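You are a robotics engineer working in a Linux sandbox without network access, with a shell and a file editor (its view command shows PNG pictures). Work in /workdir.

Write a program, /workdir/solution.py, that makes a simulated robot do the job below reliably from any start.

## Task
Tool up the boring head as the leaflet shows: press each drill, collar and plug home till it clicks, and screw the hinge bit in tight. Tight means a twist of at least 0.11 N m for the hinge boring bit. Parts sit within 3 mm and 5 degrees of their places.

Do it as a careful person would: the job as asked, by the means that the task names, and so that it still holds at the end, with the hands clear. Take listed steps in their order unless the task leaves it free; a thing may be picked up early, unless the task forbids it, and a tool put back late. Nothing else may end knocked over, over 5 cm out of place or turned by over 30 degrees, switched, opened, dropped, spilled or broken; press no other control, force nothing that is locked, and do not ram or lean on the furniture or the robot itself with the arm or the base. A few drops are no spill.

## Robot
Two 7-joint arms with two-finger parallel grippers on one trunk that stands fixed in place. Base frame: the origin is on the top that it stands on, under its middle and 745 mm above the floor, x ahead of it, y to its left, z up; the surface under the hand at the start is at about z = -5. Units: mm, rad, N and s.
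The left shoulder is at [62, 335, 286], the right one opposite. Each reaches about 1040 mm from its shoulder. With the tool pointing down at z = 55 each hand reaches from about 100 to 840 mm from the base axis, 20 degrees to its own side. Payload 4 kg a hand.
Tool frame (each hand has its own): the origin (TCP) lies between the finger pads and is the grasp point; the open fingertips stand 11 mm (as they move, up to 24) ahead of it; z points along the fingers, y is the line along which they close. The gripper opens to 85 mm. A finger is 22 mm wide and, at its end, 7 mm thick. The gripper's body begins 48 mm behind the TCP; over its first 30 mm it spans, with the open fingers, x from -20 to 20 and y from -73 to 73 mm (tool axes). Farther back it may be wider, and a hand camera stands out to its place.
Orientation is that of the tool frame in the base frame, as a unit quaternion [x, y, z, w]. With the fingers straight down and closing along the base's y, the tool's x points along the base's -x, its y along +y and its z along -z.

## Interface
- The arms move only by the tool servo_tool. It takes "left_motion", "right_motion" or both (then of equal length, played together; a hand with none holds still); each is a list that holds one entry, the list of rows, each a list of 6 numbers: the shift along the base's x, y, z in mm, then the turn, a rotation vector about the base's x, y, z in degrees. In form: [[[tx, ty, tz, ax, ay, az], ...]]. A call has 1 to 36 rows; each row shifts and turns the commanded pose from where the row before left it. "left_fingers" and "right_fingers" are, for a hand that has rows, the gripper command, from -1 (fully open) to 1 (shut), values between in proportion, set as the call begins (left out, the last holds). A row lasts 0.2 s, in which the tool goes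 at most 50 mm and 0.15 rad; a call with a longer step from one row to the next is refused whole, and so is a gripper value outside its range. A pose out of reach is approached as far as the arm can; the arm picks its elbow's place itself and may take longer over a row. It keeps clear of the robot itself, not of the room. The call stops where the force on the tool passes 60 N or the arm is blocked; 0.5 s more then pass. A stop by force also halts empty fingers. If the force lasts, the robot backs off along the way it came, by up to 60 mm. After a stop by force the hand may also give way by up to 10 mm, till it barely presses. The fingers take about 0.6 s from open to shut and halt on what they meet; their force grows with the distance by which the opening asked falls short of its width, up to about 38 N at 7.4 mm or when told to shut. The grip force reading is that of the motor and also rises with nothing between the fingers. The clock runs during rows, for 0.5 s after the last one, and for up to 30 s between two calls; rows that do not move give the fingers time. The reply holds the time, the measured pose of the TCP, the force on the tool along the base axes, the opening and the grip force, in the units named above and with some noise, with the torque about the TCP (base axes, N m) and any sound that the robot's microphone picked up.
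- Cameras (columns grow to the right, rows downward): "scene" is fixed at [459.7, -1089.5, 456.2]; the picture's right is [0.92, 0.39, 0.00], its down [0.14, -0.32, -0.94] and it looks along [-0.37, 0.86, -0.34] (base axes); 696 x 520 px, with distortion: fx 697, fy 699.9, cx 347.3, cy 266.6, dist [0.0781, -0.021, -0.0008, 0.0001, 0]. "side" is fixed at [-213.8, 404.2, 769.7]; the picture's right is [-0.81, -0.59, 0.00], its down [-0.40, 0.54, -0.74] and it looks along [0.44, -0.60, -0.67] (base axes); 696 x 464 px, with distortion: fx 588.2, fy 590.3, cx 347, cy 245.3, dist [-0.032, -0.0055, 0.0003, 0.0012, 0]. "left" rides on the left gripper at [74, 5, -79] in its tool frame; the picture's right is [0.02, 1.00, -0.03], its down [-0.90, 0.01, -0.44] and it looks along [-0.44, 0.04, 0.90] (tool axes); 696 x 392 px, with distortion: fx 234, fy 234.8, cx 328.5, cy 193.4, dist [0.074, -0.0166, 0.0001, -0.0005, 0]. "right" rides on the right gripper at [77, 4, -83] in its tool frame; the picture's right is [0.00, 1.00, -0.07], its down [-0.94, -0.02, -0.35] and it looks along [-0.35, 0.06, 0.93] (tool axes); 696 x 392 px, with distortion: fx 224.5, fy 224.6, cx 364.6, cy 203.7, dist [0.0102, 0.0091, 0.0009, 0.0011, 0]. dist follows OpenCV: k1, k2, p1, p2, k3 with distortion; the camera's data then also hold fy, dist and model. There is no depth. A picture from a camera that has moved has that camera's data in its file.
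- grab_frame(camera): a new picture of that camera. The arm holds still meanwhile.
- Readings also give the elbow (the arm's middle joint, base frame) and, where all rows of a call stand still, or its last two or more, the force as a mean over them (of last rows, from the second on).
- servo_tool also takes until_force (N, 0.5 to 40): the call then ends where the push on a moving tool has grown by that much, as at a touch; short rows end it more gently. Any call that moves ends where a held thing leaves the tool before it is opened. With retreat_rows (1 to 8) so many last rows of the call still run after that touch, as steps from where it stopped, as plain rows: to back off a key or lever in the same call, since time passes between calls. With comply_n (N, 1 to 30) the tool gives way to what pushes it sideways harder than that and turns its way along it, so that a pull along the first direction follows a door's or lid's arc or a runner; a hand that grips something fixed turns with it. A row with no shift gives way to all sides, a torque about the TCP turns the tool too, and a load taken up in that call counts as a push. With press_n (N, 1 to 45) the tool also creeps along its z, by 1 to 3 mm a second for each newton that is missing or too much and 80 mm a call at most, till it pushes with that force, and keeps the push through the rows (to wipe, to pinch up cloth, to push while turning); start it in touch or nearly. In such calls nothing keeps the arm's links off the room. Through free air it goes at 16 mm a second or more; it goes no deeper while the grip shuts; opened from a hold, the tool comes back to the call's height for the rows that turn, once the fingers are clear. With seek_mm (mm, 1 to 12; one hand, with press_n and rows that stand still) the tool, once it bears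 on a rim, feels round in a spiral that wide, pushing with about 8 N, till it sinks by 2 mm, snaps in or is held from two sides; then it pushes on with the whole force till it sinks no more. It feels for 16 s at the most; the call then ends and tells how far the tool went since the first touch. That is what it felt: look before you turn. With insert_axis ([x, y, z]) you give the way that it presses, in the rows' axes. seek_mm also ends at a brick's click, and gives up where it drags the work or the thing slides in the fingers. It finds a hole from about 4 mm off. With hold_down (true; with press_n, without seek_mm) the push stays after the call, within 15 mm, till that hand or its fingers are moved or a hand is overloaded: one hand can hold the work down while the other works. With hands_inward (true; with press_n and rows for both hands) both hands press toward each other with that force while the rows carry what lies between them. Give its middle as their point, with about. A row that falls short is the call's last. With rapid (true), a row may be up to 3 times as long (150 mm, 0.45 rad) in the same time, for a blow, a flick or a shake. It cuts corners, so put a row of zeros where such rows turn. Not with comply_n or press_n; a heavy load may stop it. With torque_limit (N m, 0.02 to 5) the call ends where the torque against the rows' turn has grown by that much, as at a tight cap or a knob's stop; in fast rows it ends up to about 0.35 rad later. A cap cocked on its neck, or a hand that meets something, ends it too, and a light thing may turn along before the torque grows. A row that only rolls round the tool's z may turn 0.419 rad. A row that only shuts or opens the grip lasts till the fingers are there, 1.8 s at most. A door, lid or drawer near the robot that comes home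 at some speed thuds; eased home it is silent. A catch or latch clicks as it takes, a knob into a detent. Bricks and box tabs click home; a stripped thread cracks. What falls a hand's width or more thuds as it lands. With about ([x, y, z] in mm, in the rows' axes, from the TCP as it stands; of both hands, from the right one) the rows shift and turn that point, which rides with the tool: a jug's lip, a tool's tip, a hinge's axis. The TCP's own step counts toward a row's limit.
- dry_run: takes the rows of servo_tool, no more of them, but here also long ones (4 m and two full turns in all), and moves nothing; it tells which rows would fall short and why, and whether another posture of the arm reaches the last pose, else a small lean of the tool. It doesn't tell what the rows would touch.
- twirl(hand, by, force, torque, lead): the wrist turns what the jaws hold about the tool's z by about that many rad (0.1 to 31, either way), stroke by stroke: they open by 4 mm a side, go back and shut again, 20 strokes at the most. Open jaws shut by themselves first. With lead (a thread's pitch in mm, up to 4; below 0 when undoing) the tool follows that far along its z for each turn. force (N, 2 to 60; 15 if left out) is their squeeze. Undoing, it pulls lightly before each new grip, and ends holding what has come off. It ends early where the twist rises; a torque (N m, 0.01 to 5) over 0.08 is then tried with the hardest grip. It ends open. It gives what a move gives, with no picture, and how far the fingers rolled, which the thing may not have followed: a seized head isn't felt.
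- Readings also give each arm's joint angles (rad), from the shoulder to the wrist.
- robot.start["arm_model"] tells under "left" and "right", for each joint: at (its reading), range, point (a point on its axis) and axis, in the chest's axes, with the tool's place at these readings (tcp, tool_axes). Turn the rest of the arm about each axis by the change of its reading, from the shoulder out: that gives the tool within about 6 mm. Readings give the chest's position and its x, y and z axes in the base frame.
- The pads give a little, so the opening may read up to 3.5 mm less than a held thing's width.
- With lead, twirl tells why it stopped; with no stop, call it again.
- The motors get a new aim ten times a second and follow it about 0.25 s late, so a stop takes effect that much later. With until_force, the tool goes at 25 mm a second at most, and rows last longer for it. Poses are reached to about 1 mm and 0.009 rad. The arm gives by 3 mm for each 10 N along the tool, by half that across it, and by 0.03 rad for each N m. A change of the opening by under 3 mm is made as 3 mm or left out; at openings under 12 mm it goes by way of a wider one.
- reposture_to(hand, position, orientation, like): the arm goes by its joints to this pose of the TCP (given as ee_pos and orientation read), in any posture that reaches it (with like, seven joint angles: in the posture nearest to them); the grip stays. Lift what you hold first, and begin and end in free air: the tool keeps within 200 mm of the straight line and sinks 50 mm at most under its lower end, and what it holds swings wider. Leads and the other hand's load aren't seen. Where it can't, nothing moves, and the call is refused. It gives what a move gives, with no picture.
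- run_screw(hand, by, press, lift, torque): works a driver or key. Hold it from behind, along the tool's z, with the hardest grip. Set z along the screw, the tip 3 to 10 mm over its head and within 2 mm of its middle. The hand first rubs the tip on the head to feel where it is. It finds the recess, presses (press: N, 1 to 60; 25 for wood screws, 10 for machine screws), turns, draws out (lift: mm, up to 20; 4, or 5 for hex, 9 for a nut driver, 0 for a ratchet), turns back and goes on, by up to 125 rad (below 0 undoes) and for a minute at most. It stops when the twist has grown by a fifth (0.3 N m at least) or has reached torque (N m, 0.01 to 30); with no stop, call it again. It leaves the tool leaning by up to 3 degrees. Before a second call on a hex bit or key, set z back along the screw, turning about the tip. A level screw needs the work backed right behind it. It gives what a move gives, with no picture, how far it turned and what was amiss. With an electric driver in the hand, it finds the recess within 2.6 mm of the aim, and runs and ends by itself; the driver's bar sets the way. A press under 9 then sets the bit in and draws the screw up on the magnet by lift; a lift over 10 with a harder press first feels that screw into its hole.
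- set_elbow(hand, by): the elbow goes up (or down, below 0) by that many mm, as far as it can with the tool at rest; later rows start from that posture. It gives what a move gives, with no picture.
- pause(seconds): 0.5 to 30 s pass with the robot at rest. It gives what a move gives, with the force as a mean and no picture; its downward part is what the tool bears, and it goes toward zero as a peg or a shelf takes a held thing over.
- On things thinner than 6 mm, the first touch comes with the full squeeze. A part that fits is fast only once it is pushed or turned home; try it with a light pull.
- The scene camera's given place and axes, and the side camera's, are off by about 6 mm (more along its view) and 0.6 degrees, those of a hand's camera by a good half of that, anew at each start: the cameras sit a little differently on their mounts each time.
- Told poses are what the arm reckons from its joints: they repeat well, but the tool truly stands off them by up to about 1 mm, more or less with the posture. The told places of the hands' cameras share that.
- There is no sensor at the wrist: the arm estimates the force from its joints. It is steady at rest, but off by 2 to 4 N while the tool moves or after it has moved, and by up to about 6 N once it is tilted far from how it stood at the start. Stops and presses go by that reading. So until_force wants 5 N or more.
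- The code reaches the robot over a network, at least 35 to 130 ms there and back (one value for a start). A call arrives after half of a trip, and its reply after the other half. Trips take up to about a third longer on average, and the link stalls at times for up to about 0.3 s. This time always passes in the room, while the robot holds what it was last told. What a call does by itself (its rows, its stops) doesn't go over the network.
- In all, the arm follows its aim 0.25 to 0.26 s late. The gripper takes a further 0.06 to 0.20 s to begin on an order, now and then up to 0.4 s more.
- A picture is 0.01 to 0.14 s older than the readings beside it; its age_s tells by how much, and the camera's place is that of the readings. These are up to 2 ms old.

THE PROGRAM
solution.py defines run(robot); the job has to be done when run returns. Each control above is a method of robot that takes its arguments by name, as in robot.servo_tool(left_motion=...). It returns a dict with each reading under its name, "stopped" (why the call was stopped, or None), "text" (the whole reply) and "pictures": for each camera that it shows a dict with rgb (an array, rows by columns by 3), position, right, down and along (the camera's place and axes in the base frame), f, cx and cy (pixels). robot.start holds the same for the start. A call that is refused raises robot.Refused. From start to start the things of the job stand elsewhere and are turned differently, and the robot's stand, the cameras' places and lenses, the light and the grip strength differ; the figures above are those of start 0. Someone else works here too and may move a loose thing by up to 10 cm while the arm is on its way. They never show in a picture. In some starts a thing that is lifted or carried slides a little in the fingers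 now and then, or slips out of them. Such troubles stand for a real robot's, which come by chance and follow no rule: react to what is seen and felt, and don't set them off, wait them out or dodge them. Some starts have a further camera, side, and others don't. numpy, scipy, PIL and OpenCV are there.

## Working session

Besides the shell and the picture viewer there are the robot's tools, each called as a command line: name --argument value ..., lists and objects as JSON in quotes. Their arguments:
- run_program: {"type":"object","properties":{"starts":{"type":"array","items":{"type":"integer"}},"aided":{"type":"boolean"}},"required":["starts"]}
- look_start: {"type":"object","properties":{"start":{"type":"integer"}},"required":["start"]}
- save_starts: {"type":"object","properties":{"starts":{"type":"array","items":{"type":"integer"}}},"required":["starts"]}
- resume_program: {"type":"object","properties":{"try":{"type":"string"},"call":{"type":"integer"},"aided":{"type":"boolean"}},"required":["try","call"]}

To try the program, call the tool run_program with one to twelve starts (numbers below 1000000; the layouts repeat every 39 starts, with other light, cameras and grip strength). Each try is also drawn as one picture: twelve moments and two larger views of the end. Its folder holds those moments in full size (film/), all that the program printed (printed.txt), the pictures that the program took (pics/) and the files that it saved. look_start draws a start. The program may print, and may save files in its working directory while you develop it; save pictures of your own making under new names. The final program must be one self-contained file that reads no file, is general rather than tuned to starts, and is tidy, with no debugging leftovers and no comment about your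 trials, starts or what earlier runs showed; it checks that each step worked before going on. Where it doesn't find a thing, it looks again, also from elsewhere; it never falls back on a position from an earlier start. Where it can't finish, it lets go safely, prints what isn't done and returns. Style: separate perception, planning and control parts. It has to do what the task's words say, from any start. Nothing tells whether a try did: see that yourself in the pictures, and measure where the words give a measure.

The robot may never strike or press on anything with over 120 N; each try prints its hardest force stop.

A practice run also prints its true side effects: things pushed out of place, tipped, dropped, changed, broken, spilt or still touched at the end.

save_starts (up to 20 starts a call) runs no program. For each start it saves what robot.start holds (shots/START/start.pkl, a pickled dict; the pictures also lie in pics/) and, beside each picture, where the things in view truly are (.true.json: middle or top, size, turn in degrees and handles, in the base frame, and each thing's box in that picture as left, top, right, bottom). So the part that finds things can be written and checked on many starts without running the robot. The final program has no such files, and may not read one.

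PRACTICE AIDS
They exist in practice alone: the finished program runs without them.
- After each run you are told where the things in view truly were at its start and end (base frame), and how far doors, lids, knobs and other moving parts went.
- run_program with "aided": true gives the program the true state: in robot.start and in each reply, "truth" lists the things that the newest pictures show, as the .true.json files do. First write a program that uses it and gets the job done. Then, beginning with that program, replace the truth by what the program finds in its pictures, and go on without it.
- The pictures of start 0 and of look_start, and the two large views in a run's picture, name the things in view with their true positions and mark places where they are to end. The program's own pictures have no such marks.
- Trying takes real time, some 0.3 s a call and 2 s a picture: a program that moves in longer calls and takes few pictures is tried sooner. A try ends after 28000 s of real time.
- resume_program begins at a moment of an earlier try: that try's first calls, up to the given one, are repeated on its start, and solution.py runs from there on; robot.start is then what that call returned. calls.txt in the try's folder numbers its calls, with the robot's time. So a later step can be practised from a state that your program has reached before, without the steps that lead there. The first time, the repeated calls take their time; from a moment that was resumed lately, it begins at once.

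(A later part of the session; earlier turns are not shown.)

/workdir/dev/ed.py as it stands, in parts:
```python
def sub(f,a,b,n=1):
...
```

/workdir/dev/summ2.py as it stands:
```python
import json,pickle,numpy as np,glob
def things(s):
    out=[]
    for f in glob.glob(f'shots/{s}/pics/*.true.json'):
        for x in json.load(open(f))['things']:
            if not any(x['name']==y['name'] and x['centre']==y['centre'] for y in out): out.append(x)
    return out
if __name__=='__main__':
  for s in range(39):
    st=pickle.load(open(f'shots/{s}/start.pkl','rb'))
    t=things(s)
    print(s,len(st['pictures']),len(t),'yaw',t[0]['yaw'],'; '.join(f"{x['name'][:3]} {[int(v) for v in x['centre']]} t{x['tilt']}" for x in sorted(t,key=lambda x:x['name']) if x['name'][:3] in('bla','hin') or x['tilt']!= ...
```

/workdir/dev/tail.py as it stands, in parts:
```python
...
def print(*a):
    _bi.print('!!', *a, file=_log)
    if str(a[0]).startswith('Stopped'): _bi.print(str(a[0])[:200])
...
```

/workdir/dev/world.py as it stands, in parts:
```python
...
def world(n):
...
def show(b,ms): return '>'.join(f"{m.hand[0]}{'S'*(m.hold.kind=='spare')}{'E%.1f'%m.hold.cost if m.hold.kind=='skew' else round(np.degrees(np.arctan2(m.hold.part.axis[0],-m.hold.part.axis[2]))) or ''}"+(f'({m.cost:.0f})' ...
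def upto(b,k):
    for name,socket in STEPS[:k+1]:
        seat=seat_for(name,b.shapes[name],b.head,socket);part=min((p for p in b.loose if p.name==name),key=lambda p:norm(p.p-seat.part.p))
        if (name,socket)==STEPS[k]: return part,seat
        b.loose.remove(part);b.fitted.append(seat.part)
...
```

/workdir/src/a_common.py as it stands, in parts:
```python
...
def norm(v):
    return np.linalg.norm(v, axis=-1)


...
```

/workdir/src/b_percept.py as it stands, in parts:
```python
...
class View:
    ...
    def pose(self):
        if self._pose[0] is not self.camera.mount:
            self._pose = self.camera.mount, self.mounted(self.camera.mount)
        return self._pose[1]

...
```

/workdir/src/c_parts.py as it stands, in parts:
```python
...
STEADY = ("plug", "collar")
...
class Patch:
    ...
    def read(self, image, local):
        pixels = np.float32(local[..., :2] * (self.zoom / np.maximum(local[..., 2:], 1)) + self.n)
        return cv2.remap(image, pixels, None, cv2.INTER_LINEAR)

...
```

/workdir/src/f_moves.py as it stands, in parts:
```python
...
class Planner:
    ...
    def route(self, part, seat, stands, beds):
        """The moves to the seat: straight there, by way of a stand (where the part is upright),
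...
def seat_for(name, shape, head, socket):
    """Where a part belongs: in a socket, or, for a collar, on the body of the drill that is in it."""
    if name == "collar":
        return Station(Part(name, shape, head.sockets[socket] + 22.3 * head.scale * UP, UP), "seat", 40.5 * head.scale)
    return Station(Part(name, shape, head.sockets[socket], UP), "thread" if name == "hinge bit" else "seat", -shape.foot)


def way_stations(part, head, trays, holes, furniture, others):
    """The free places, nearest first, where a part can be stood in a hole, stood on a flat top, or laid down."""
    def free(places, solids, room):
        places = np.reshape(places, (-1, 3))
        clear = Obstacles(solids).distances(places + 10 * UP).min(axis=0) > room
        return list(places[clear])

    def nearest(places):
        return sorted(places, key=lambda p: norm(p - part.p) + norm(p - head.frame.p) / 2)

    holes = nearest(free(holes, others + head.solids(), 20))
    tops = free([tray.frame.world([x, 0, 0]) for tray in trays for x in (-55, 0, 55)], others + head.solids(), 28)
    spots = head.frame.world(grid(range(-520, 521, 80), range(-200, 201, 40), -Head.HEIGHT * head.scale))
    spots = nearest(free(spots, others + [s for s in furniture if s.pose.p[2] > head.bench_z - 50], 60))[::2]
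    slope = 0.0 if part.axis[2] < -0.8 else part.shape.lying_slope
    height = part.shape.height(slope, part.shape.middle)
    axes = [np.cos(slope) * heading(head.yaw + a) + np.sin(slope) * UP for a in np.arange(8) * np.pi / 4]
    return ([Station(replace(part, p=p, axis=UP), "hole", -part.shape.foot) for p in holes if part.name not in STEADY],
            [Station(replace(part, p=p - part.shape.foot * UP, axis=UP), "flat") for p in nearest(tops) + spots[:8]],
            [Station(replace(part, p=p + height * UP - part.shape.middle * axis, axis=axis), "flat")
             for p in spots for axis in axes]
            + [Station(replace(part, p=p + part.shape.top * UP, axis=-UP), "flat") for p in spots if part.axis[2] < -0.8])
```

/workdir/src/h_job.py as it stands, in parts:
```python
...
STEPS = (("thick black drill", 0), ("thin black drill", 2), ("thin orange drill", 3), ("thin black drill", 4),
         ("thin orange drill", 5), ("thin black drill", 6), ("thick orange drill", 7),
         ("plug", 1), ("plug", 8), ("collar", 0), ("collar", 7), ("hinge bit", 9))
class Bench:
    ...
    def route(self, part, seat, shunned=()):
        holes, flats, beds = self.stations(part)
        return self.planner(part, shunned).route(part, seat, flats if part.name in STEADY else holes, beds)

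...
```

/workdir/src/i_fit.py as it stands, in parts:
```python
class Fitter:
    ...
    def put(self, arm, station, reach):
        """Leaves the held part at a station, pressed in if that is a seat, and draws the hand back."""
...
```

```bash
cd /workdir && cat src/c_parts.py
```

```text
class Shape:
    """A turned part as sections (from z, to z, radius, radius, material) along its axis;
    z = 0 is the face that it sits on once it is fitted."""
    ANGLES = np.radians(np.arange(0, 181, 5))

    def __init__(self, sections, scale):
        self.sections = np.array([s[:4] for s in sections], float) * scale
        self.materials = [s[4] for s in sections]
        self.bore = 4.4 * scale if self.materials[0] == "brass" else 0.0
        self.foot, self.top = self.sections[0, 0], self.sections[-1, 1]
        self.middle = (self.foot + self.top) / 2
        self.corners = np.column_stack([self.sections[:, :2].ravel(), self.sections[:, 2:].ravel()])
        self.radius = self.corners[:, 1].max()
        zs = np.linspace(self.foot, self.top, 200)
        self.balance = np.average(zs, weights=self.radius_at(zs) ** 2)
        slopes = np.radians(np.arange(-25, 26))
        self.lying_slope = slopes[self.height(slopes[:, None], self.balance).argmin()]
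        self._trace_edges()

    def radius_at(self, z):
        return np.interp(z, *self.corners.T, 0, 0)

    def height(self, slope, z):
        """How high the axis is at z when the part touches a flat top with this slope."""
        along, r = self.corners.T
        return (r * np.cos(slope) - (along - z) * np.sin(slope)).max(axis=-1)

    def _trace_edges(self):
        """Points and tangents of all edges, and how much each shows from each angle to the axis."""
        points, tangents, ends = [], [], []
        for (z0, z1, r0, r1), side in product(self.sections, (-1, 1)):
            count = int((z1 - z0) / 2.5) + 1
            for share in (np.arange(count) + 0.5) / count:
                points.append([side * (r0 + share * (r1 - r0)), 0, z0 + share * (z1 - z0)])
                tangents.append(np.array([side * (r1 - r0), 0, z1 - z0]) / count)
            ends.append(len(points))
        rings = [(z, self.radius_at([z - 0.01, z + 0.01]).max()) for z in np.unique(self.sections[:, :2])]
        for z, r in rings + [(self.foot, self.bore)] * bool(self.bore):
            count = 2 * int(r) + 2
            for angle in (np.arange(count) + 0.5) * 2 * np.pi / count:
                points.append(r * heading(angle) + z * UP)
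                tangents.append(heading(angle + np.pi / 2) * 2 * np.pi * r / count)
            ends.append(len(points))
        self.edge_starts = [0] + ends[:-1]
        points, tangents = np.array(points), np.array(tangents)
        codes = np.array([self.materials.index(m) + 1 for m in self.materials])
        depths = np.arange(self.top - self.foot, self.foot - self.top, -0.5)
        weights = []
        for angle in self.ANGLES:
            toward = np.array([0, np.sin(angle), np.cos(angle)])
            across = np.cross(tangents, toward)
            probes = (points + [[[-0.5]], [[0.5]]] * unit(across))[:, :, None] + depths[:, None] * toward
            inside = np.hypot(probes[..., 0], probes[..., 1]) < self.radius_at(probes[..., 2])
            first, hit = inside.argmax(axis=2), inside.any(axis=2)
            x, y, z = np.moveaxis(np.take_along_axis(probes, first[..., None, None], axis=2)[:, :, 0], -1, 0)
            seen = hit * (np.hypot(x, y) >= self.bore) * codes[np.searchsorted(self.sections[:-1, 1], z)]
            hidden = (hit & (depths[first] > 1.0)).all(axis=0)
            weights.append(norm(across) * ~hidden * np.where(seen[0] != seen[1], 1.0, 0.3))
        self.points, self.tangents, self.weights = (np.float32(a) for a in (points, unit(tangents), weights))


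def drill_sections(flute, colour):
    return [(-18, 0, 5, 5, "steel"), (0, 4, 7.5, 7.5, "steel"), (4, 16, 8, 8, colour),
            (16, 20, 7.5, 7.5, "steel"), (20, 62, flute, flute, colour)]


SECTIONS = {
    "thick black drill": drill_sections(4.0, "black"), "thin black drill": drill_sections(2.5, "black"),
    "thick orange drill": drill_sections(4.0, "orange"), "thin orange drill": drill_sections(2.5, "orange"),
    "plug": [(-11.5, 0, 5, 5, "blue"), (0, 14.5, 10, 10, "blue")],
    "collar": [(0, 11.5, 10, 10, "brass"), (11.5, 19, 10, 4.8, "brass")],
    "hinge bit": [(-9, 0, 4.6, 4.6, "steel"), (0, 25, 9, 9, "steel"), (25, 39.5, 17.3, 17.3, "black")]}
STEADY = ("plug", "collar")
WARMTH = {"blue": (-9, -0.25), "black": (-0.45, 0.6), "brass": (0.4, 9), "orange": (0.6, 9)}


@dataclass(eq=False)
class Part:
    """A part with the place of its seating face and the direction of its axis."""
    name: str
    shape: Shape
    p: np.ndarray
    axis: np.ndarray
    score: float = 0.0

    @property
    def centre(self):
        return self.at(self.shape.middle)

    def at(self, z):
        return self.p + z * self.axis

    def vector(self):
        return np.concatenate([self.centre, self.axis])

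    @property
    def upright(self):
        return self.axis[2] > 0.97

    def carried_by(self, frame):
        return replace(self, p=frame.world(self.p), axis=frame.R @ self.axis)

    def solids(self):
        return [Solid.rod(self.at(z0), self.at(z1), max(r0, r1)) for z0, z1, r0, r1 in self.shape.sections]

    def spheres(self):
        return np.array([[*self.at(z), max(r0, r1)] for z0, z1, r0, r1 in self.shape.sections
                         for z in np.linspace(z0, z1, int((z1 - z0) / r0) + 4)[1:-1]])

    def edge_points(self):
        return self.p + self.shape.points @ axes_about(self.axis).T


class Patch:
    """The piece of a view around one place, as a field of edges. Each edge is stored by twice
    its angle, so that it does not matter which of its sides is the darker one."""

    def __init__(self, view, centre, half, solids):
        self.eye = Pose(view.pose.p, axes_about(unit(centre - view.pose.p)))
        distance = norm(centre - view.pose.p)
        self.step = 0.6 * distance / view.focal[0]
        self.zoom, self.n = distance / self.step, 2 * int(half / self.step / 2)
        span = np.arange(-self.n, self.n + 1) * self.step
        points = self.eye.world(grid(span, span, distance))
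        self.tones = cv2.GaussianBlur(tones(view.sample(points)) - view.camera.cast, (0, 0), 1.1)
        clear = view.sees(points[::2, ::2], border=2).astype(np.float32)
        self.clear = cv2.erode(cv2.resize(clear, points.shape[:2]), np.ones((5, 5)))
        self.solids = [s for s in solids if (s.entry(self.eye.p, points[::8, ::8] - self.eye.p) < 1 + 25 / distance).any()]
        depth = np.full(clear.shape, 9.0)
        for solid in self.solids:
            depth = np.minimum(depth, solid.entry(self.eye.p, points[::2, ::2] - self.eye.p))
        self.depth = cv2.erode(cv2.resize(np.float32(depth * distance), points.shape[:2]), np.ones((3, 3)))
        gy, gx = np.gradient(self.tones, axis=(0, 1))
        energy = (gx * gx + gy * gy).sum(axis=-1)
        floor = 5 * np.median(energy) + 1e-4
        strength = self.clear / (0.5 * energy + cv2.GaussianBlur(energy, (0, 0), 3.0) + floor)
        self.edges = np.dstack([(gy * gy - gx * gx).sum(axis=-1), -2 * (gx * gy).sum(axis=-1)]) * strength[..., None]
        self.spread(0)

    def spread(self, blur):
        edges = cv2.GaussianBlur(self.edges, (0, 0), blur / self.step) if blur else self.edges
        self.field = np.float32(np.dstack([edges, self.clear, self.depth]))

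    def read(self, image, local):
        pixels = np.float32(local[..., :2] * (self.zoom / np.maximum(local[..., 2:], 1)) + self.n)
        return cv2.remap(image, pixels, None, cv2.INTER_LINEAR)

    def support(self, local, tangents):
        """How well edges run along the tangents at the points (in eye axes), and which are in sight."""
        a, b, clear, depth = np.moveaxis(self.read(self.field, local), -1, 0)
        x, y = tangents[..., 0], tangents[..., 1]
        front = local[..., 2] < depth + 2
        return front * (a * (x * x - y * y) + 2 * b * x * y) / (x * x + y * y + 1e-6), front * clear

    def frames(self, shape, xs):
        """The origins and axes, in eye axes, of a shape at poses xs, each with its y toward the eye."""
        centre, axis = self.eye.local(xs[:, :3]), xs[:, 3:] @ self.eye.R
        side = unit(np.cross(axis, centre) + 1e-9)
        axes = np.stack([side, np.cross(axis, side), axis], axis=1)
        angle = np.arccos(np.clip(-(axis * unit(centre)).sum(axis=1), -1, 1))
        return np.float32(centre - shape.middle * axis)[:, None], np.float32(axes), angle

    def outline(self, shape, xs):
        """The supported, the visible and the whole length of each edge of a shape at poses xs (middle and axis)."""
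        origin, axes, angle = self.frames(shape, xs)
        weights = shape.weights[np.rint(angle / shape.ANGLES[1]).astype(int)]
        value, seen = self.support(origin + shape.points @ axes, shape.tangents @ axes)
        return np.add.reduceat([weights * value, weights * seen, weights], shape.edge_starts, axis=2)


def climb(patches, score, xs, freedom, blurs, tidy=lambda xs: xs):
    """A random search for the best-scoring vector, on ever sharper edges."""
    rng = np.random.default_rng(0)
    for blur in blurs:
        for patch in patches:
            patch.spread(blur)
        keep = 3 + int(6 * blur)
        for size in np.array([1.0, 0.7, 0.5, 0.35] + [0.2, 0.12, 0.08] * (blur == 0)) * (0.6 + blur):
            values = np.concatenate([score(some) for some in np.array_split(xs, len(xs) // 1000 + 1)])
            best = xs[np.argsort(-values)[:keep]]
            tries = np.repeat(best, 90 // len(best), axis=0)
            xs = np.vstack([best, tidy(tries + rng.normal(size=tries.shape) * freedom * size)])
    values = score(xs)
    return xs[values.argmax()], float(values.max())


FREE, LEVEL, UPRIGHT = np.ones(6), np.array([1, 1, 0, 1, 1, 0]), np.array([1, 1, 0, 0, 0, 0])


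def outline_score(patches, shape, xs):
    """The share of an outline that lies on edges; support that is spread over all its edges counts most."""
    found, seen, whole = np.sum([patch.outline(shape, xs) for patch in patches], axis=0)
    found, seen = np.sqrt(np.maximum(found * seen, 0)).sum(axis=1), seen.sum(axis=1) + 1e-6
    return found ** 2 / seen / (np.maximum(seen, 0.45 * whole.sum(axis=1)) + 15.0 * len(patches))


def fit_part(patches, name, shape, seeds, freedom, blurs=(2.2, 1.0, 0)):
    """The pose near the seeds at which a part's outline lies best on the edges."""
    def tidy(xs):
        axes = unit(xs[:, 3:]) if freedom[5] else np.hstack([unit(xs[:, 3:5]) * np.sqrt(1 - xs[:, 5:] ** 2), xs[:, 5:]])
        return np.hstack([xs[:, :3], axes])

    lever = np.repeat([1, 2 / (shape.top - shape.foot)], 3)
    x, score = climb(patches, lambda xs: outline_score(patches, shape, xs), np.reshape(seeds, (-1, 6)),
                     freedom * lever, blurs, tidy)
    return Part(name, shape, x[:3] - shape.middle * x[3:], x[3:], score)


def patches_at(views, centre, half, solids, most=5):
    """Patches from the views that show a place best and from different sides."""
    if not views:
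        return []
    probes = centre + 8 * np.array([heading(a) for a in np.arange(5) * 1.257])
    merits = np.array([view.sees(probes, solids, 8).mean() ** 2 * view.focal[0] / norm(view.pose.p - centre) for view in views])
    sides = unit([view.pose.p - centre for view in views])
    patches = []
    while len(patches) < most and merits.max() > 0.15:
        best = merits.argmax()
        patches.append(Patch(views[best], centre, half, solids))
        merits *= np.clip(0.5 + norm(sides - sides[best]), 0, 1)
        merits[best] = 0
    return patches


def colours_agree(patches, part):
    """Whether the main material of a part has the colour that it should have, and is darker than its
    surroundings if it is black."""
    shape = part.shape
    main = np.argmax(shape.sections[:, 2] * 100 + shape.sections[:, 1] - shape.sections[:, 0])
    z0, z1, radius, _ = shape.sections[main]
    radius *= 0.7 if len(set(shape.materials)) == 1 else 1
    spots = np.float32([radius * heading(a) + z * UP for a in np.radians(range(45, 136, 15))
                        for z in np.linspace(z0, z1, 5)[1:-1]])
    warmth, contrast = [], []
    for patch in patches:
        origin, axes, _ = patch.frames(shape, part.vector()[None])
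        tone = np.median(patch.read(patch.tones, origin + spots @ axes)[0], axis=0)
        warmth.append(tone[1])
        contrast.append(tone[0] - np.percentile(patch.tones[..., 0], 70))
    low, high = WARMTH[shape.materials[main]]
    return low < np.median(warmth) < high and (shape.materials[main] != "black" or np.median(contrast) < -0.05)


def surface_below(points, solids):
    """The places on top of the solids that lie under points, and the numbers of those solids."""
    points = np.array(points, float)
    level, number = np.full(points.shape[:-1], -999.0), np.zeros(points.shape[:-1], int)
    for i, solid in enumerate(solids):
        if abs(solid.pose.R[2, 2]) > 0.999:
            local = np.abs(solid.pose.local(points)[..., :2])
            over = norm(local) < solid.half[0] if solid.round else (local < solid.half[:2]).all(axis=-1)
            over &= solid.pose.p[2] + solid.half[2] > level
            level, number = np.where(over, solid.pose.p[2] + solid.half[2], level), np.where(over, i, number)
    points[..., 2] = level
    return points, number


def find_in_hole(patches, name, shape, hole, _):
    return fit_part(patches, name, shape, [*(hole + shape.middle * UP), *UP], 0.5 * UPRIGHT, (0,))


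def propped_poses(shape, places, solids):
    """The poses (middle and axis) in which an edge props a part up that balances over one of these places."""
    corner, span = places.mean(axis=0) - 110, np.arange(0, 221, 2.0)
    relief = surface_below(corner + grid(span, span), solids)[0][..., 2]
    z = np.linspace(shape.foot + 0.1, shape.top - 0.1, 16)
    r, slopes = shape.radius_at(z), np.radians(np.arange(-80, 81, 4))[:, None]
    out = (z - shape.balance) * np.cos(slopes) + r * np.sin(slopes)
    up = (z - shape.balance) * np.sin(slopes) - r * np.cos(slopes)
    poses = []
    for angle in np.arange(32) * np.pi / 16:
        cells = np.rint(((places - corner)[:, None, None, :2] + out[..., None] * heading(angle)[:2]) / 2).astype(int)
        levels = relief[cells[..., 1], cells[..., 0]]
        heights = (levels - up).max(axis=-1)
        bearing = levels - up > heights[..., None] - 1.5
        stable = np.where(bearing, levels, -999).max(axis=-1) > np.where(bearing, levels, 999).min(axis=-1) + 2
        stable &= heights <= ndimage.minimum_filter1d(heights + 0.7, 5)
        place, slope = np.nonzero(stable & (np.abs(slopes[:, 0] - shape.lying_slope) > 0.09) & (np.abs(slopes[:, 0]) < 1.35))
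        axes = np.cos(slopes[slope]) * heading(angle) + np.sin(slopes[slope]) * UP
        middles = np.column_stack([places[place, :2], heights[place, slope]]) + (shape.middle - shape.balance) * axes
        poses += list(np.hstack([middles, axes]))
    poses = np.reshape(poses, (-1, 6))
    cores = poses[:, None, :3] + (z[1::2, None] - shape.middle) * poses[:, None, 3:]
    room = Obstacles(solids).distances(cores.reshape(-1, 3)).min(axis=0).reshape(-1, 8)
    return list(poses[(room > np.minimum.reduce([r, z - shape.foot, shape.top - z])[1::2] - 3).all(axis=1)])


def find_resting(patches, name, shape, spot, solids):
    """The likeliest way in which this part lies, stands or leans near a spot."""
    length = shape.top - shape.foot
    reach = 4.5 * int(2 + length / 16)
    span = np.arange(-reach, reach + 1, 4.5)
    places = surface_below(spot + grid(span, span).reshape(-1, 3), solids)[0]

    def seeds(slope, count):
        lift = shape.height(slope, shape.middle) * UP
        return [[*(place + lift), *(np.cos(slope) * heading(a) + np.sin(slope) * UP)]
                for place in places for a in np.arange(count) * 2 * np.pi / count]

    def rests(part):
        gaps = np.sort(Obstacles(solids).distances(part.edge_points()).min(axis=0))
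        return gaps[len(gaps) // 12] > -2.5 and gaps[0] < 3.0

    fits = [fit_part(patches, name, shape, seeds(shape.lying_slope, 12 + int(length / 2)), LEVEL)]
    for slope in [np.pi / 2] + [-np.pi / 2] * bool(length < 60):
        fits.append(fit_part(patches, name, shape, seeds(slope, 1), UPRIGHT))
    for fit in fits:
        fit.score -= 0.0 if rests(fit) else 0.16
    best = max(fits, key=lambda fit: fit.score)
    tipped = seeds(-np.pi / 4, 12) if length < 30 else []
    free = fit_part(patches, name, shape, [best.vector()] + tipped + propped_poses(shape, places, solids), FREE)
    differs = angle_between(free.axis, best.axis) > 0.07 or norm(free.centre - best.centre) > 3
    return free if differs and free.score > best.score + 0.025 and rests(free) else best


def find_again(views, part, solids):
    """Where exactly close views show a known part; None if it is no longer there."""
    patches = [Patch(view, part.centre, 22 + part.shape.top - part.shape.middle, solids) for view in views]
    seeds = part.vector() + np.pad(grid(range(-6, 7, 3), range(-6, 7, 3)).reshape(-1, 3), ((0, 0), (0, 3)))
    found = fit_part(patches, part.name, part.shape, seeds, UPRIGHT if abs(part.axis[2]) > 0.97 else LEVEL)
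    dbg('again', part.name, round(found.score, 2), found.centre - part.centre, np.degrees(angle_between(found.axis, part.axis)).round(1))
    least = 0.42 if part.upright and part.name in STEADY else 0.22
    plain = found.score > least + 0.08 and norm(found.centre - part.centre) < 3
    if found.score < least or not plain and not colours_agree(patches, found):
        return None
    # A small error of height looks like a shift along the line of sight, so such a shift is not believed.
    sight = unit(found.centre - views[-1].pose.p)
    back = np.clip((part.centre - found.centre) @ sight * sight[2], -1.5, 1.5) / sight[2]
    return replace(found, p=found.p + back * sight * [1, 1, 0])


def is_gone(views, part, solids):
    """Whether the views show clearly that a part is no longer where it was."""
    patches = patches_at(views, part.centre, 62, solids)
    return len(patches) > 1 and fit_part(patches, part.name, part.shape, part.vector(), FREE, (1.0, 0)).score < 0.15


def is_in_place(views, part, solids):
    """Whether the views show an upright part, by its outline and its colour, just where it should be."""
    patches = patches_at(views, part.centre + 15 * UP, 62, solids)
    if not patches:
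        return False
    found = find_in_hole(patches, part.name, part.shape, part.p, solids)
    dbg('in place', part.name, round(found.score, 2), colours_agree(patches, found), round(norm(found.p - part.p), 1))
    return found.score > 0.17 and norm(found.p - part.p) < 3 and colours_agree(patches, found)


def find_in_hand(view, held):
    """Where a part (in the tool frame) has slid to between the pads: the part itself if it shows
    no clear change, None if it is not seen."""
    down = unit(view.tool.R[2] * [-1, 0, -1])
    ways = np.array([down, np.cross([0, 1, 0], down), [0, 1, 0]])
    pads, length = np.array([0.0, 0.0, 18.0]), held.shape.top - held.shape.foot
    patch = Patch(view, view.tool.world(held.centre + length / 8 * down), 22 + length / 2, [])

    def slid(xs):
        turns = turn(xs[:, 3:] * [0, 0.05, 0])
        return pads + turns @ (held.centre - pads) + xs[:, :3] @ ways, turns @ held.axis

    def score(xs):
        centre, axis = slid(xs)
        fit = outline_score([patch], held.shape, np.hstack([view.tool.world(centre), axis @ view.tool.R.T]))
        return fit - np.minimum(np.abs(xs), 8) @ [0.003, 0.012, 0.01, 0.008]

    freedom, play = np.array([1, 1, 0.4, 0.7]), np.array([2, 1.5, 1.2, 1.0])
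    _, unmoved = climb([patch], score, np.zeros((1, 4)), freedom, (0.6, 0), lambda xs: np.clip(xs, -play, play))
    seeds = [[a, b, 0, c] for a in np.arange(-6, 0.7 * length, 2) for b in (-4, 0, 4) for c in range(-10, 11, 2)]
    x, best = climb([patch], score, np.array(seeds), freedom, (1.5, 0.6, 0))
    dbg('in hand', held.name, round(unmoved, 2), round(best, 2), x)
    if best < max(unmoved + 0.08, 0.2):
        return held if unmoved > 0.2 else None
    (centre,), (axis,) = slid(x[None])
    return replace(held, p=centre - held.shape.middle * axis, axis=axis)


def odd_spots(views, area, solids, parts):
    """The places in an area (a grid of 2.5 mm) where the tops of the furniture look unlike
    their surroundings from all sides, the oddest first."""
    points, numbers = surface_below(area, solids)
    inner = (ndimage.minimum_filter(numbers, 3) == ndimage.maximum_filter(numbers, 3)) & (points[..., 2] < 100)
    total, weights = np.zeros((2, *numbers.shape), np.float32)
    for view in views:
        rays = view.pose.p - points
        merit = view.focal[0] * rays[..., 2] ** 2 / norm(rays) ** 3
        seen = inner & (merit > 0.12) & (rays[..., 2] > 0)
        seen[seen] = view.sees(points[seen] + UP, solids + parts, 6)
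        seen = ndimage.binary_erosion(seen | ~inner) & inner
        tone = tones(view.sample(points, cv2.GaussianBlur(view.rgb, (0, 0), 1.0)))
        for number, box in enumerate(ndimage.find_objects((numbers + 1) * seen)):
            if box:
                mine = seen[box] & (numbers[box] == number)
                usual = np.median(tone[box][mine], axis=0)
                for _ in range(2):
                    trust = np.float32(mine / (0.05 + norm(tone[box] - usual) ** 2))[..., None]
                    sums = cv2.blur(cv2.blur(np.dstack([tone[box] * trust, trust]), (19, 19)), (19, 19))
                    usual = sums[..., :3] / (sums[..., 3:] + 1e-6)
                total[box] += mine * merit[box] * np.minimum(norm((tone[box] - usual) * [0.5, 1, 1]), 0.6)
                weights[box] += mine * merit[box]
    oddness = cv2.GaussianBlur(total, (0, 0), 2.0) / (cv2.GaussianBlur(weights, (0, 0), 2.0) + 0.1)
    return points[tuple(peaks(oddness, 0.15, 9).T)]


@dataclass
class Tray:
    """One of the two blocks that the tools come in; its frame lies mid-way on its top."""
    frame: Pose
    scale: float

    @property
    def solid(self):
        return Solid.box(self.frame, np.multiply([-85, -60, -26], self.scale), np.multiply([85, 60, 0], self.scale))

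    @property
    def places(self):
        """Where it may have holes."""
        return self.frame.world(grid([-55, 0, 55], [-32, 32]).reshape(-1, 3) * self.scale)


def find_tray(views, head, side):
    """Fits the tray beyond one end of the head (side -1 or 1) by the edges of its top; None if not seen."""
    guess = head.frame.world([325 * side, 0, (26.5 - Head.HEIGHT) * head.scale])
    patches = patches_at(views, guess, 150, head.solids(), 6)
    rim = [([x, y, 0], [1, 0, 0]) for x in range(-80, 81, 8) for y in (-60, 60)]
    rim += [([x, y, 0], [0, 1, 0]) for x in (-85, 85) for y in range(-56, 57, 8)]
    points, tangents = np.moveaxis(np.array(rim) * head.scale, 1, 0)

    def score(xs):
        axes = turn(-xs[:, 3:] * UP)
        found, seen = np.sum([p.support(p.eye.local(xs[:, None, :3] + points @ axes), tangents @ axes @ p.eye.R)
                              for p in patches], axis=(0, 3))
        return found / (seen + 20)

    if not patches:
        return None
    seeds = [[*(guess + shift), head.yaw] for shift in grid(range(-30, 31, 3), range(-30, 31, 3)).reshape(-1, 3)]
    x, quality = climb(patches, score, np.array(seeds), np.array([1, 1, 0, 0.01]), (2.0, 0.8, 0))
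    return Tray(Pose(x[:3], turn(UP * x[3])), head.scale) if quality > 0.3 else None
```

```bash
cd /workdir && cat dev/ed.py dev/build.sh dev/s.sh dev/l.sh dev/d.sh dev/two.sh dev/paths.py; ls runs | tail -15; ls runs/$(ls runs | grep 270019); head -c 1500 runs/$(ls runs | grep 270019)/calls.txt
```

```text
def sub(f,a,b,n=1):
    f='/workdir/src/'+{'a':'a_common','b':'b_percept','c':'c_parts','d':'d_kin','e':'e_plan','f':'f_moves','g':'g_control','h':'h_job','i':'i_fit'}[f]+'.py'
    s=open(f).read()
    if isinstance(a,tuple):
        i=s.index(a[0]);j=s.index(a[1],i+1) if a[1] else len(s);s=s[:i]+b+s[j:]
    else:
        assert a in s,(f,a);s=s.replace(a,b,n)
    open(f,'w').write(s)
cd /workdir
if [ "$1" = final ]; then cat src/*.py | grep -v -E '^\s*(if part: )?dbg\(' > solution.py; else cat src/*.py dev/tail.py $@ > solution.py; fi
python3 -m py_compile solution.py
for d in runs/$1_start*; do echo "== ${d#*start}: $(grep -c . $d/log.txt) refused $(grep -c REFUSED $d/log.txt) seeks $(grep -c 'seek_mm' $d/log.txt) thuds $(grep -c thud $d/log.txt) strokes $(grep '# stroke' $d/log.txt | tail -1 | cut -c10-) $(grep '# touch' $d/log.txt| cut -c3-12|tr '\n' ' ')"; grep '^!!' $d/log.txt | cut -c4-${2:-90} | uniq -c | head -${3:-8} | sed 's/^ *//'; done
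# usage: l.sh RUN from to  (call numbers)
awk -v a=$2 -v b=$3 '$1+0>0{n=$1} n>=a&&n<=b' runs/$1/log.txt | sed -E "s/ [0-9]+s\/[0-9]+//; s/servo //; s/motion=//; s/,0,0,0,([0-9]+)\]/|\1]/; s/, /,/g; s/'dq': [0-9.]+,'q': \[[^]]*\]//; s/the force on the tool changed[^']*/touch/; s/\{\}//; s/ T -?[0-9.]+//; s/'//g" | cut -c1-${4:-170}
for d in runs/$1_start*; do echo "== ${d#*start} ok $(grep -c 'STEP OK' $d/log.txt)"; awk '$1+0>0{n=$1} /^!!/&&!/on purpose/{print n, $0}' $d/log.txt | sed 's/!! //; s/STEP FAILED/FAILED/; s/no way was found.*/NOROUTE/; s/thin //g; s/thick //g; s/the //g; s/is not where it was/moved/; s/stopped (.* hand): //' | cut -c1-${2:-70} | uniq -c -f1 | sed 's/^ *1 //; s/^ *//' | head -${3:-16} | tr '\n' ';'; echo; done
# usage: two.sh script arg  -> runs halves in parallel
export OMP_NUM_THREADS=1 OPENBLAS_NUM_THREADS=1
python3 $1 $2 0 2 > /tmp/a.txt 2>&1 & python3 $1 $2 1 2 > /tmp/b.txt 2>&1; wait; cat /tmp/a.txt /tmp/b.txt | sed 's/np.float64//g; s/, /,/g' | cut -c1-220
import sys;A=sys.argv[1:];sys.argv=sys.argv[:1]
exec(open('/workdir/dev/world.py').read())
import signal
class TO(Exception): pass
def hh(*a): raise TO()
signal.signal(signal.SIGALRM,hh)
lo,hi=map(int,A[0].split('-'))
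for n in range(lo+int(A[1]),hi,2):
    b=world(n);out=[];t0=time.time();s0=R0(n).start;cnt=[0,0]
    for h in b.rig.arms: b.rig.reading[h+'_joint angles']=np.array(s0[h+'_joint angles'])
    def travel(arm,path,goal=None):
        b.rig.reading[arm.hand+'_joint angles']=path[-1];cnt[0]+=1;cnt[1]=max(cnt[1],len(path))
    Arm.travel=travel
    for h,a in b.rig.arms.items():
        p=a.model.pose(a.joints);q,_=a.model.converge(a.joints[None],Pose(np.append(p.p[:2]+60*unit(a.model.shoulder-p.p)[:2],max(p.p[2],370)),p.R));b.rig.reading[h+'_joint angles']=q[0]
    for name,socket in STEPS:
        seat=seat_for(name,b.shapes[name],b.head,socket);part=min((p for p in b.loose if p.name==name),key=lambda p:norm(p.p-seat.part.p),default=None)
        if part is None: continue
        signal.alarm(60)
        try:
            for m in b.route(part,seat):
                a=b.rig.arms[m.hand];b.rig.reading[m.hand+'_opening']=m.take.opening
                b.go(a,m.take.hover,m.take.posture);b.loose.remove(part);a.hold=m.hold;part=replace(m.station.part)
                try: b.go(a,m.put.hover,m.put.posture)
                finally: a.hold=None;b.loose.append(part)
        except Setback as e: out.append(f'{name[-5:]}{socket}:{str(e)[:12]}')
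        except TO: out.append(f'{name[-5:]}{socket}:TO')
        signal.alarm(0)
        b.loose.remove(part);b.fitted.append(seat.part)
    print(n,f'{time.time()-t0:.0f}s',cnt,*out,end='; ' if not out and n%8<6 else '\n',flush=True)
print()
035_start270019
035_start318276
035_start3908
035_start404551
035_start41207
035_start563902
035_start611437
035_start742068
035_start859125
035_start90310
035_start930773
036_start152844
036_start270019
036_start563902
037_start152844
runs/035_start270019:
calls.txt
film
film.png
pics
printed.txt
solution.py
==> runs/035_start270019 <==ls: cannot access '036_start270019': No such file or directory
head: error reading 'runs/035_start270019': Is a directory
head: cannot open '036_start270019/calls.txt' for reading: No such file or directory
```

```bash
cd /workdir && cat dev/tail.py dev/world.py
```

```text
# ---- development harness ----
import json as _json, time as _time, sys as _sys, pickle as _pickle, builtins as _bi
_log = open('log.txt', 'w', buffering=1)
_meta = open('views.jsonl', 'w', buffering=1)
np.set_printoptions(suppress=True, precision=2, linewidth=200)
def dbg(*a): _bi.print('#', *a, file=_log)
def print(*a):
    _bi.print('!!', *a, file=_log)
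    if str(a[0]).startswith('Stopped'): _bi.print(str(a[0])[:200])
_state = {'n': 0, 'truth': {}, 't0': _time.time()}
_call = Rig.call
def _logged(self, control, **k):
    h = k.get('hand') or k.get('camera') or ('left' if 'left_motion' in k else 'right')
    if h not in ('left', 'right'): h = 'left'
    a = {x: (np.round(np.sum(v[0], axis=0), 1).tolist() + [len(v[0])] if x.endswith('motion') else np.round(v, 2).tolist() if not isinstance(v, (str, bool)) else v) for x, v in k.items() if x not in ('hand', 'orientation', 'camera')}
    try:
        r = _call(self, control, **k)
    except Setback as e:
        _bi.print('REFUSED', control, h, a, e, file=_log); raise
    _state['n'] += 1
    if 'truth' in r: _state['truth'] = r['truth']
    g = self.reading
    if control == 'grab_frame':
        _meta.write(_json.dumps({'n': _state['n'], 'hand': k['camera'], 'p': g[h + '_ee_pos'], 'q': g[h + '_orientation'], 'open': g[h + '_opening'], 'truth': r.get('truth'), 'joints': {x: g[x + '_joint angles'] for x in ('left', 'right')}}) + '\n')
        _state['v'] = _state.get('v', -1) + 1
        _bi.print(_state['n'], 'LOOK', h, 'view', _state['v'], file=_log); return r
    extra = {x: v for x, v in r.items() if not x.startswith(('left_', 'right_', 'chest', 'truth', 'text', 'pictures', 'time', 'left joints', 'right joints')) and v is not None}
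    arm = self.arms[h]
    for x in list(extra):
        if x.startswith('stopped ') : del extra[x]
    if 'stopped' in extra: extra['stopped'] = extra['stopped'].split(': ', 1)[-1][:70]
    if arm.hold and r.get('truth'):
        c = arm.pose.world(arm.hold.part.centre); t = min(r['truth'], key=lambda t: norm(np.array(t.get('centre', [9999] * 3)) - c))
        extra['slid'] = np.round((np.array(t.get('centre', [0] * 3)) - c) @ arm.pose.R).astype(int).tolist(), int(t.get('tilt', 0) - np.degrees(angle_between(arm.pose.R @ arm.hold.part.axis, UP)))
    if 'like' in a: extra['dq'] = round(float(np.abs(np.array(a.pop('like')) - g[h + '_joint angles']).max()), 2); a.pop('position'); extra['q'] = np.round(g[h + '_joint angles'], 2).tolist()
    _bi.print(_state['n'], f"{g['time_s']:.0f}s/{_time.time() - _state['t0']:.0f}", control[:5], h[0], ' '.join(f"{x.replace(h + '_', '')[:7]}={v}" for x, v in a.items()).replace('.0,', ',').replace(', ', ','), '->', g[h + '_ee_pos'], 'F', g[h + '_force'], 'T', g[h + '_wrist_torque'][2], 'o', g[h + '_opening'], extra or '', file=_log)
    if 'seek_mm' in k or control == 'twirl' or _state.get('verbose'): _bi.print('   TEXT', ' | '.join(l for l in r['text'].split('\n') if not l.startswith(('left_', 'right_', 'chest', 'time_s')))[:400], file=_log)
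    return r
Rig.call = _logged

_run = run
def run(robot):
    import traceback, faulthandler
    faulthandler.dump_traceback_later(4800, exit=True, file=_log)
    try: _run(robot)
    except Exception:
        _bi.print(traceback.format_exc(), file=_log); raise
    faulthandler.cancel_dump_traceback_later()
    dbg('END')
exec(open('/workdir/dev/lib.py').read())
from summ2 import things
class R0:
    def __init__(s,n): s.start=pickle.load(open(f'shots/{n}/start.pkl','rb'))
def world(n):
    t=things(n)
    if n==10: t.append(dict(name='hinge boring bit',centre=[136,-234,9],yaw=-69,tilt=72))
    D=np.array([x['centre'] for x in t if 'drill' in x['name']]);d0=[x for x in t if 'drill' in x['name']][0];an=np.radians(d0['yaw']);B=turn(UP*an);L=D@B;o=B@((L.max(0)+L.min(0))/2+[2,-5,0]);sc=d0['size'][2]/81
    H=Head.from_vector([o[0],o[1],d0['foot_top_z'][0]+84*sc,an,sc])
    b=Bench(Rig(R0(n)));b.head=H
    for lf in [x for x in t if 'leaf' in x['name']]:
        a=np.radians(lf['yaw']);c=np.array(lf['centre'])-heading(a+np.pi/2)*lf['size'][1]/2
        b.leaflet=Leaflet.at([c[0],c[1],a,lf['size'][0]/400],H.bench_z)
    if not b.leaflet: b.leaflet=Leaflet.at([*H.frame.world([0,190,0])[:2],H.yaw,1.05],H.bench_z)
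    b.shapes={k:Shape(x,sc) for k,x in SECTIONS.items()}
    b.trays=[Tray(Pose(H.frame.world([u,5,-66*sc]),H.frame.R),sc) for u in(-327,323)]
    b.holes=list(b.trays[0].places)+list(b.trays[1].places[:4])
    for x in t:
        if 'leaf' in x['name']: continue
        nm=NAMES.get(x['name'],x['name']);sh=b.shapes[nm];c=np.array(x['centre'],float);tl=np.radians(x['tilt'])
        hd=x['yaw']+180
        if nm=='hinge bit': hd={4:97,28:-118,24:10,21:120}.get(n,hd)
        ax=heading(np.radians(hd))*np.sin(tl)+UP*np.cos(tl)
        if 'drill' in nm: p=min(b.holes,key=lambda h:norm((h-c)[:2]))
        else:
            if x['tilt'] in(0,90,72): c[2]=surface_below(c[None],H.solids()[:1]+room_solids(H)[:1]+[k.solid for k in b.trays])[0][0,2]+(sh.height(sh.lying_slope,sh.middle) if x['tilt'] else sh.middle)
            p=c-sh.middle*ax
        b.loose.append(Part(nm,sh,p,ax))
    for h,a in b.rig.arms.items(): b.rig.reading[h+'_joint angles']=b.parked(a)
    return b
def show(b,ms): return '>'.join(f"{m.hand[0]}{'S'*(m.hold.kind=='spare')}{'E%.1f'%m.hold.cost if m.hold.kind=='skew' else round(np.degrees(np.arctan2(m.hold.part.axis[0],-m.hold.part.axis[2]))) or ''}"+(f'({m.cost:.0f})' if m.cost>15 else '')+(f'~{np.degrees(m.put.sweep):.0f}' if m.put.sweep else '') for m in ms)
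def upto(b,k):
    for name,socket in STEPS[:k+1]:
        seat=seat_for(name,b.shapes[name],b.head,socket);part=min((p for p in b.loose if p.name==name),key=lambda p:norm(p.p-seat.part.p))
        if (name,socket)==STEPS[k]: return part,seat
        b.loose.remove(part);b.fitted.append(seat.part)
def why(b,part,at,holds,hands=('left','right')):
    for hand in hands:
        arm=b.rig.arms[hand];sp=b.space(arm,without=part,ahead=True);out=[]
        for h in holds:
            ps=tool_poses(h,at,b.head.frame.R[:,0])
            if not ps: continue
            nm='E' if abs(h.part.axis[1])>.5 else round(np.degrees(np.arctan2(h.part.axis[0],-h.part.axis[2])))
            ps=[p for p in ps if sp.model.in_range(p)]
            if not ps: out.append(f'{nm}:range');continue
            P=np.array([p.p for p in ps]);R=np.array([p.R for p in ps]);G=hand_spheres(h.width+9)
            r=np.array([sp.obstacles.clearance(P+3.5*UP,R,[g]) for g in G]);r0=sp.obstacles.clearance(P,R,hand_spheres(h.width));i=r.min(0).argmax();g=r[:,i].argmin()
            so=(sp.obstacles.distances(ps[i].world(G[g][:,:3])+3.5*UP)-G[g][:,3]).min(1).argmin()
            qs=[sp.model.postures(p) for p,x in zip(ps,r.min(0)) if x>1];qs=[q for q in qs if len(q)]
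            out.append(f"{nm}:r{r0.max():.0f}/{r[g,i]:.0f}"+(f"(g{g}@{sp.obstacles.p[so].astype(int)})" if r[g,i]<3.5 else '')+(f"arm{max(sp.arm_room(q).max() for q in qs):.0f}" if qs else ''))
        print(hand,' '.join(out))
if __name__=='__main__':
  for n in map(int,sys.argv[1:]):
    b=world(n);out=[];t0=time.time()
    for name,socket in STEPS:
        seat=seat_for(name,b.shapes[name],b.head,socket);part=min((p for p in b.loose if p.name==name),key=lambda p:norm(p.p-seat.part.p));t1=time.time()
        import signal
        def hh(*a): raise Setback('t')
        signal.signal(signal.SIGALRM,hh);signal.alarm(40)
        try:
            if 'drill' in name and os.environ.get('LATE'): raise KeyError
            ms=b.route(part,seat);out.append(show(b,ms))
            for h,a in b.rig.arms.items(): b.rig.reading[h+'_joint angles']=ms[-1].put.posture if h==ms[-1].hand else b.parked(a)
        except Setback: out.append('FAIL')
        except KeyError: out.append('')
        signal.alarm(0)
        if time.time()-t1>8: out[-1]+=f'[{time.time()-t1:.0f}s]'
        b.loose.remove(part);b.fitted.append(seat.part)
    print(n,f'{time.time()-t0:.0f}s',' '.join(out[:7]),'|',' '.join(out[7:9]),'|',' '.join(out[9:11]),'|',out[11],flush=True)
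```

```bash
cd /workdir && cp -r src dev/keep/src_035 && PYTHONPATH=dev python3 - <<'E'
from ed import sub
sub('f','for p in holes if part.name not in STEADY],','for p in holes if part.shape.foot < 0],')
sub('h','flats if part.name in STEADY else holes, beds)','holes + flats if part.name in STEADY else holes, beds)')
E
sh dev/build.sh && cat > dev/plugs.py <<'E'
import sys;A=sys.argv[1:];sys.argv=sys.argv[:1]
exec(open('/workdir/dev/world.py').read())
lo,hi=map(int,A[0].split('-'))
for n in range(lo+int(A[1]),hi,2):
    b=world(n);out=[];t0=time.time()
    part,seat=upto(b,7)
    for k in (7,8):
        name,socket=STEPS[k]
        seat=seat_for(name,b.shapes[name],b.head,socket);part=min((p for p in b.loose if p.name==name),key=lambda p:norm(p.p-seat.part.p),default=None)
        if part is None: continue
        try:
            ms=b.route(part,seat)
            out.append(show(b,ms)+' '+'/'.join(m.station.kind[0]+(('%.1f'%(m.station.depth-(m.put.pose.world(m.hold.part.p)-m.station.part.p)[2])) if m.station.kind=='hole' else '') for m in ms))
        except Setback as e: out.append('FAIL')
        b.loose.remove(part);b.fitted.append(seat.part)
    print(n,f'{time.time()-t0:.0f}s',' | '.join(out),flush=True)
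E
sh dev/two.sh dev/plugs.py 0-39
```

```text
0 3s l90>l45>l f/h6.0/s | l53>l h5.0/s
2 5s rE2.0>r-38>l f/h7.5/s | r90>l45>r f/h6.6/s
4 4s rE2.8>r-45>r f/h6.8/s | rE2.0>r53>r f/h5.6/s
6 3s l53>l h5.0/s | r-38>r10 h6.8/s
8 4s l45>l h6.6/s | rE2.3>r-38>r10 f/h7.5/s
10 4s lE3.6>l-38>l f/h7.5/s | r-38>r10 h7.5/s
12 4s l90>r-38>l f/h6.9/s | r-38>l h6.9/s
14 6s l-90>l-38>l f/h7.7/s | lE2.0>l53>l10 f/h6.4/s
16 6s l90>r-38>r f/h6.6/s | l-110>l-38>r f/h6.6/s
18 3s l45>l h6.2/s | r-38>r10 h6.9/s
20 6s r130>r45>r-10 f/h5.9/s | r-90>l-38>l f/h6.6/s
22 5s lS-90>l-38>l f/h7.3/s | r-38>r h7.3/s
24 6s lE3.7>l-38>l f/h6.9/s | r70>r45>r20 f/h6.2/s
26 5s rE3.1>l-38>l f/h7.3/s | l-53>l10 h5.3/s
28 4s r45>r h6.4/s | r-110>l-45>r f/h6.4/s
30 2s r45>r h6.3/s | r-45>r h6.3/s
32 3s l-53>r h5.4/s | rE2.0>r-38>r f/h7.5/s
34 4s l130>r45>r f/h6.2/s | r-70>r-38>r f/h6.9/s
36 2s l-38>r h7.3/s | l45>r h6.4/s
38 5s l90>r-38>r f/h7.3/s | r-90>l45>r f/h6.4/s
1 8s lE4.4>l-38>l f/h6.6/s | lE2.0>r45>r-28 f/h5.9/s
3 3s lE3.3>l45>l f/h6.3/s | r-45>r h6.3/s
5 9s r90>l-38>l f/h7.0/s | l-90>r-38>r10 f/h7.0/s
7 5s l110>r-38>r f/h6.6/s | rE3.3>r-53>r f/h5.0/s
9 6s l90>l45>l f/h6.4/s | rE2.8>r-38>r10 f/h7.3/s
11 4s l110>r-38>l f/h7.0/s | l45>r h6.3/s
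13 3s r-38>r h7.7/s | l53>l10 h5.6/s
15 5s lE2.0>l45>l f/h6.3/s | l90>r-38>r f/h7.0/s
17 7s lE2.0>r53>r f/h5.0/s | r90>r-38>r f/h6.8/s
19 5s l-90>l-38>l f/h7.7/s | r-53>r h5.6/s
21 4s l45>r h6.3/s | l90>r-38>r f/h7.0/s
23 5s l90>l45>l f/h6.2/s | r-45>r h6.2/s
25 4s r-110>l45>l f/h6.8/s | r-53>r-20 h5.6/s
27 2s r45>r h5.9/s | r-38>r h6.6/s
29 6s lE2.3>l45>l f/h6.3/s | rE3.4>r-45>r20 f/h6.3/s
31 5s rE2.8>r-38>l f/h7.3/s | rE2.8>r53>r f/h5.3/s
33 5s rE3.1>l45>l f/h6.2/s | r45>r h6.2/s
35 6s l90>l-38>l f/h6.6/s | lE2.0>r-38>r f/h6.6/s
37 3s l53>l h5.0/s | r45>r-20 h6.2/s
```

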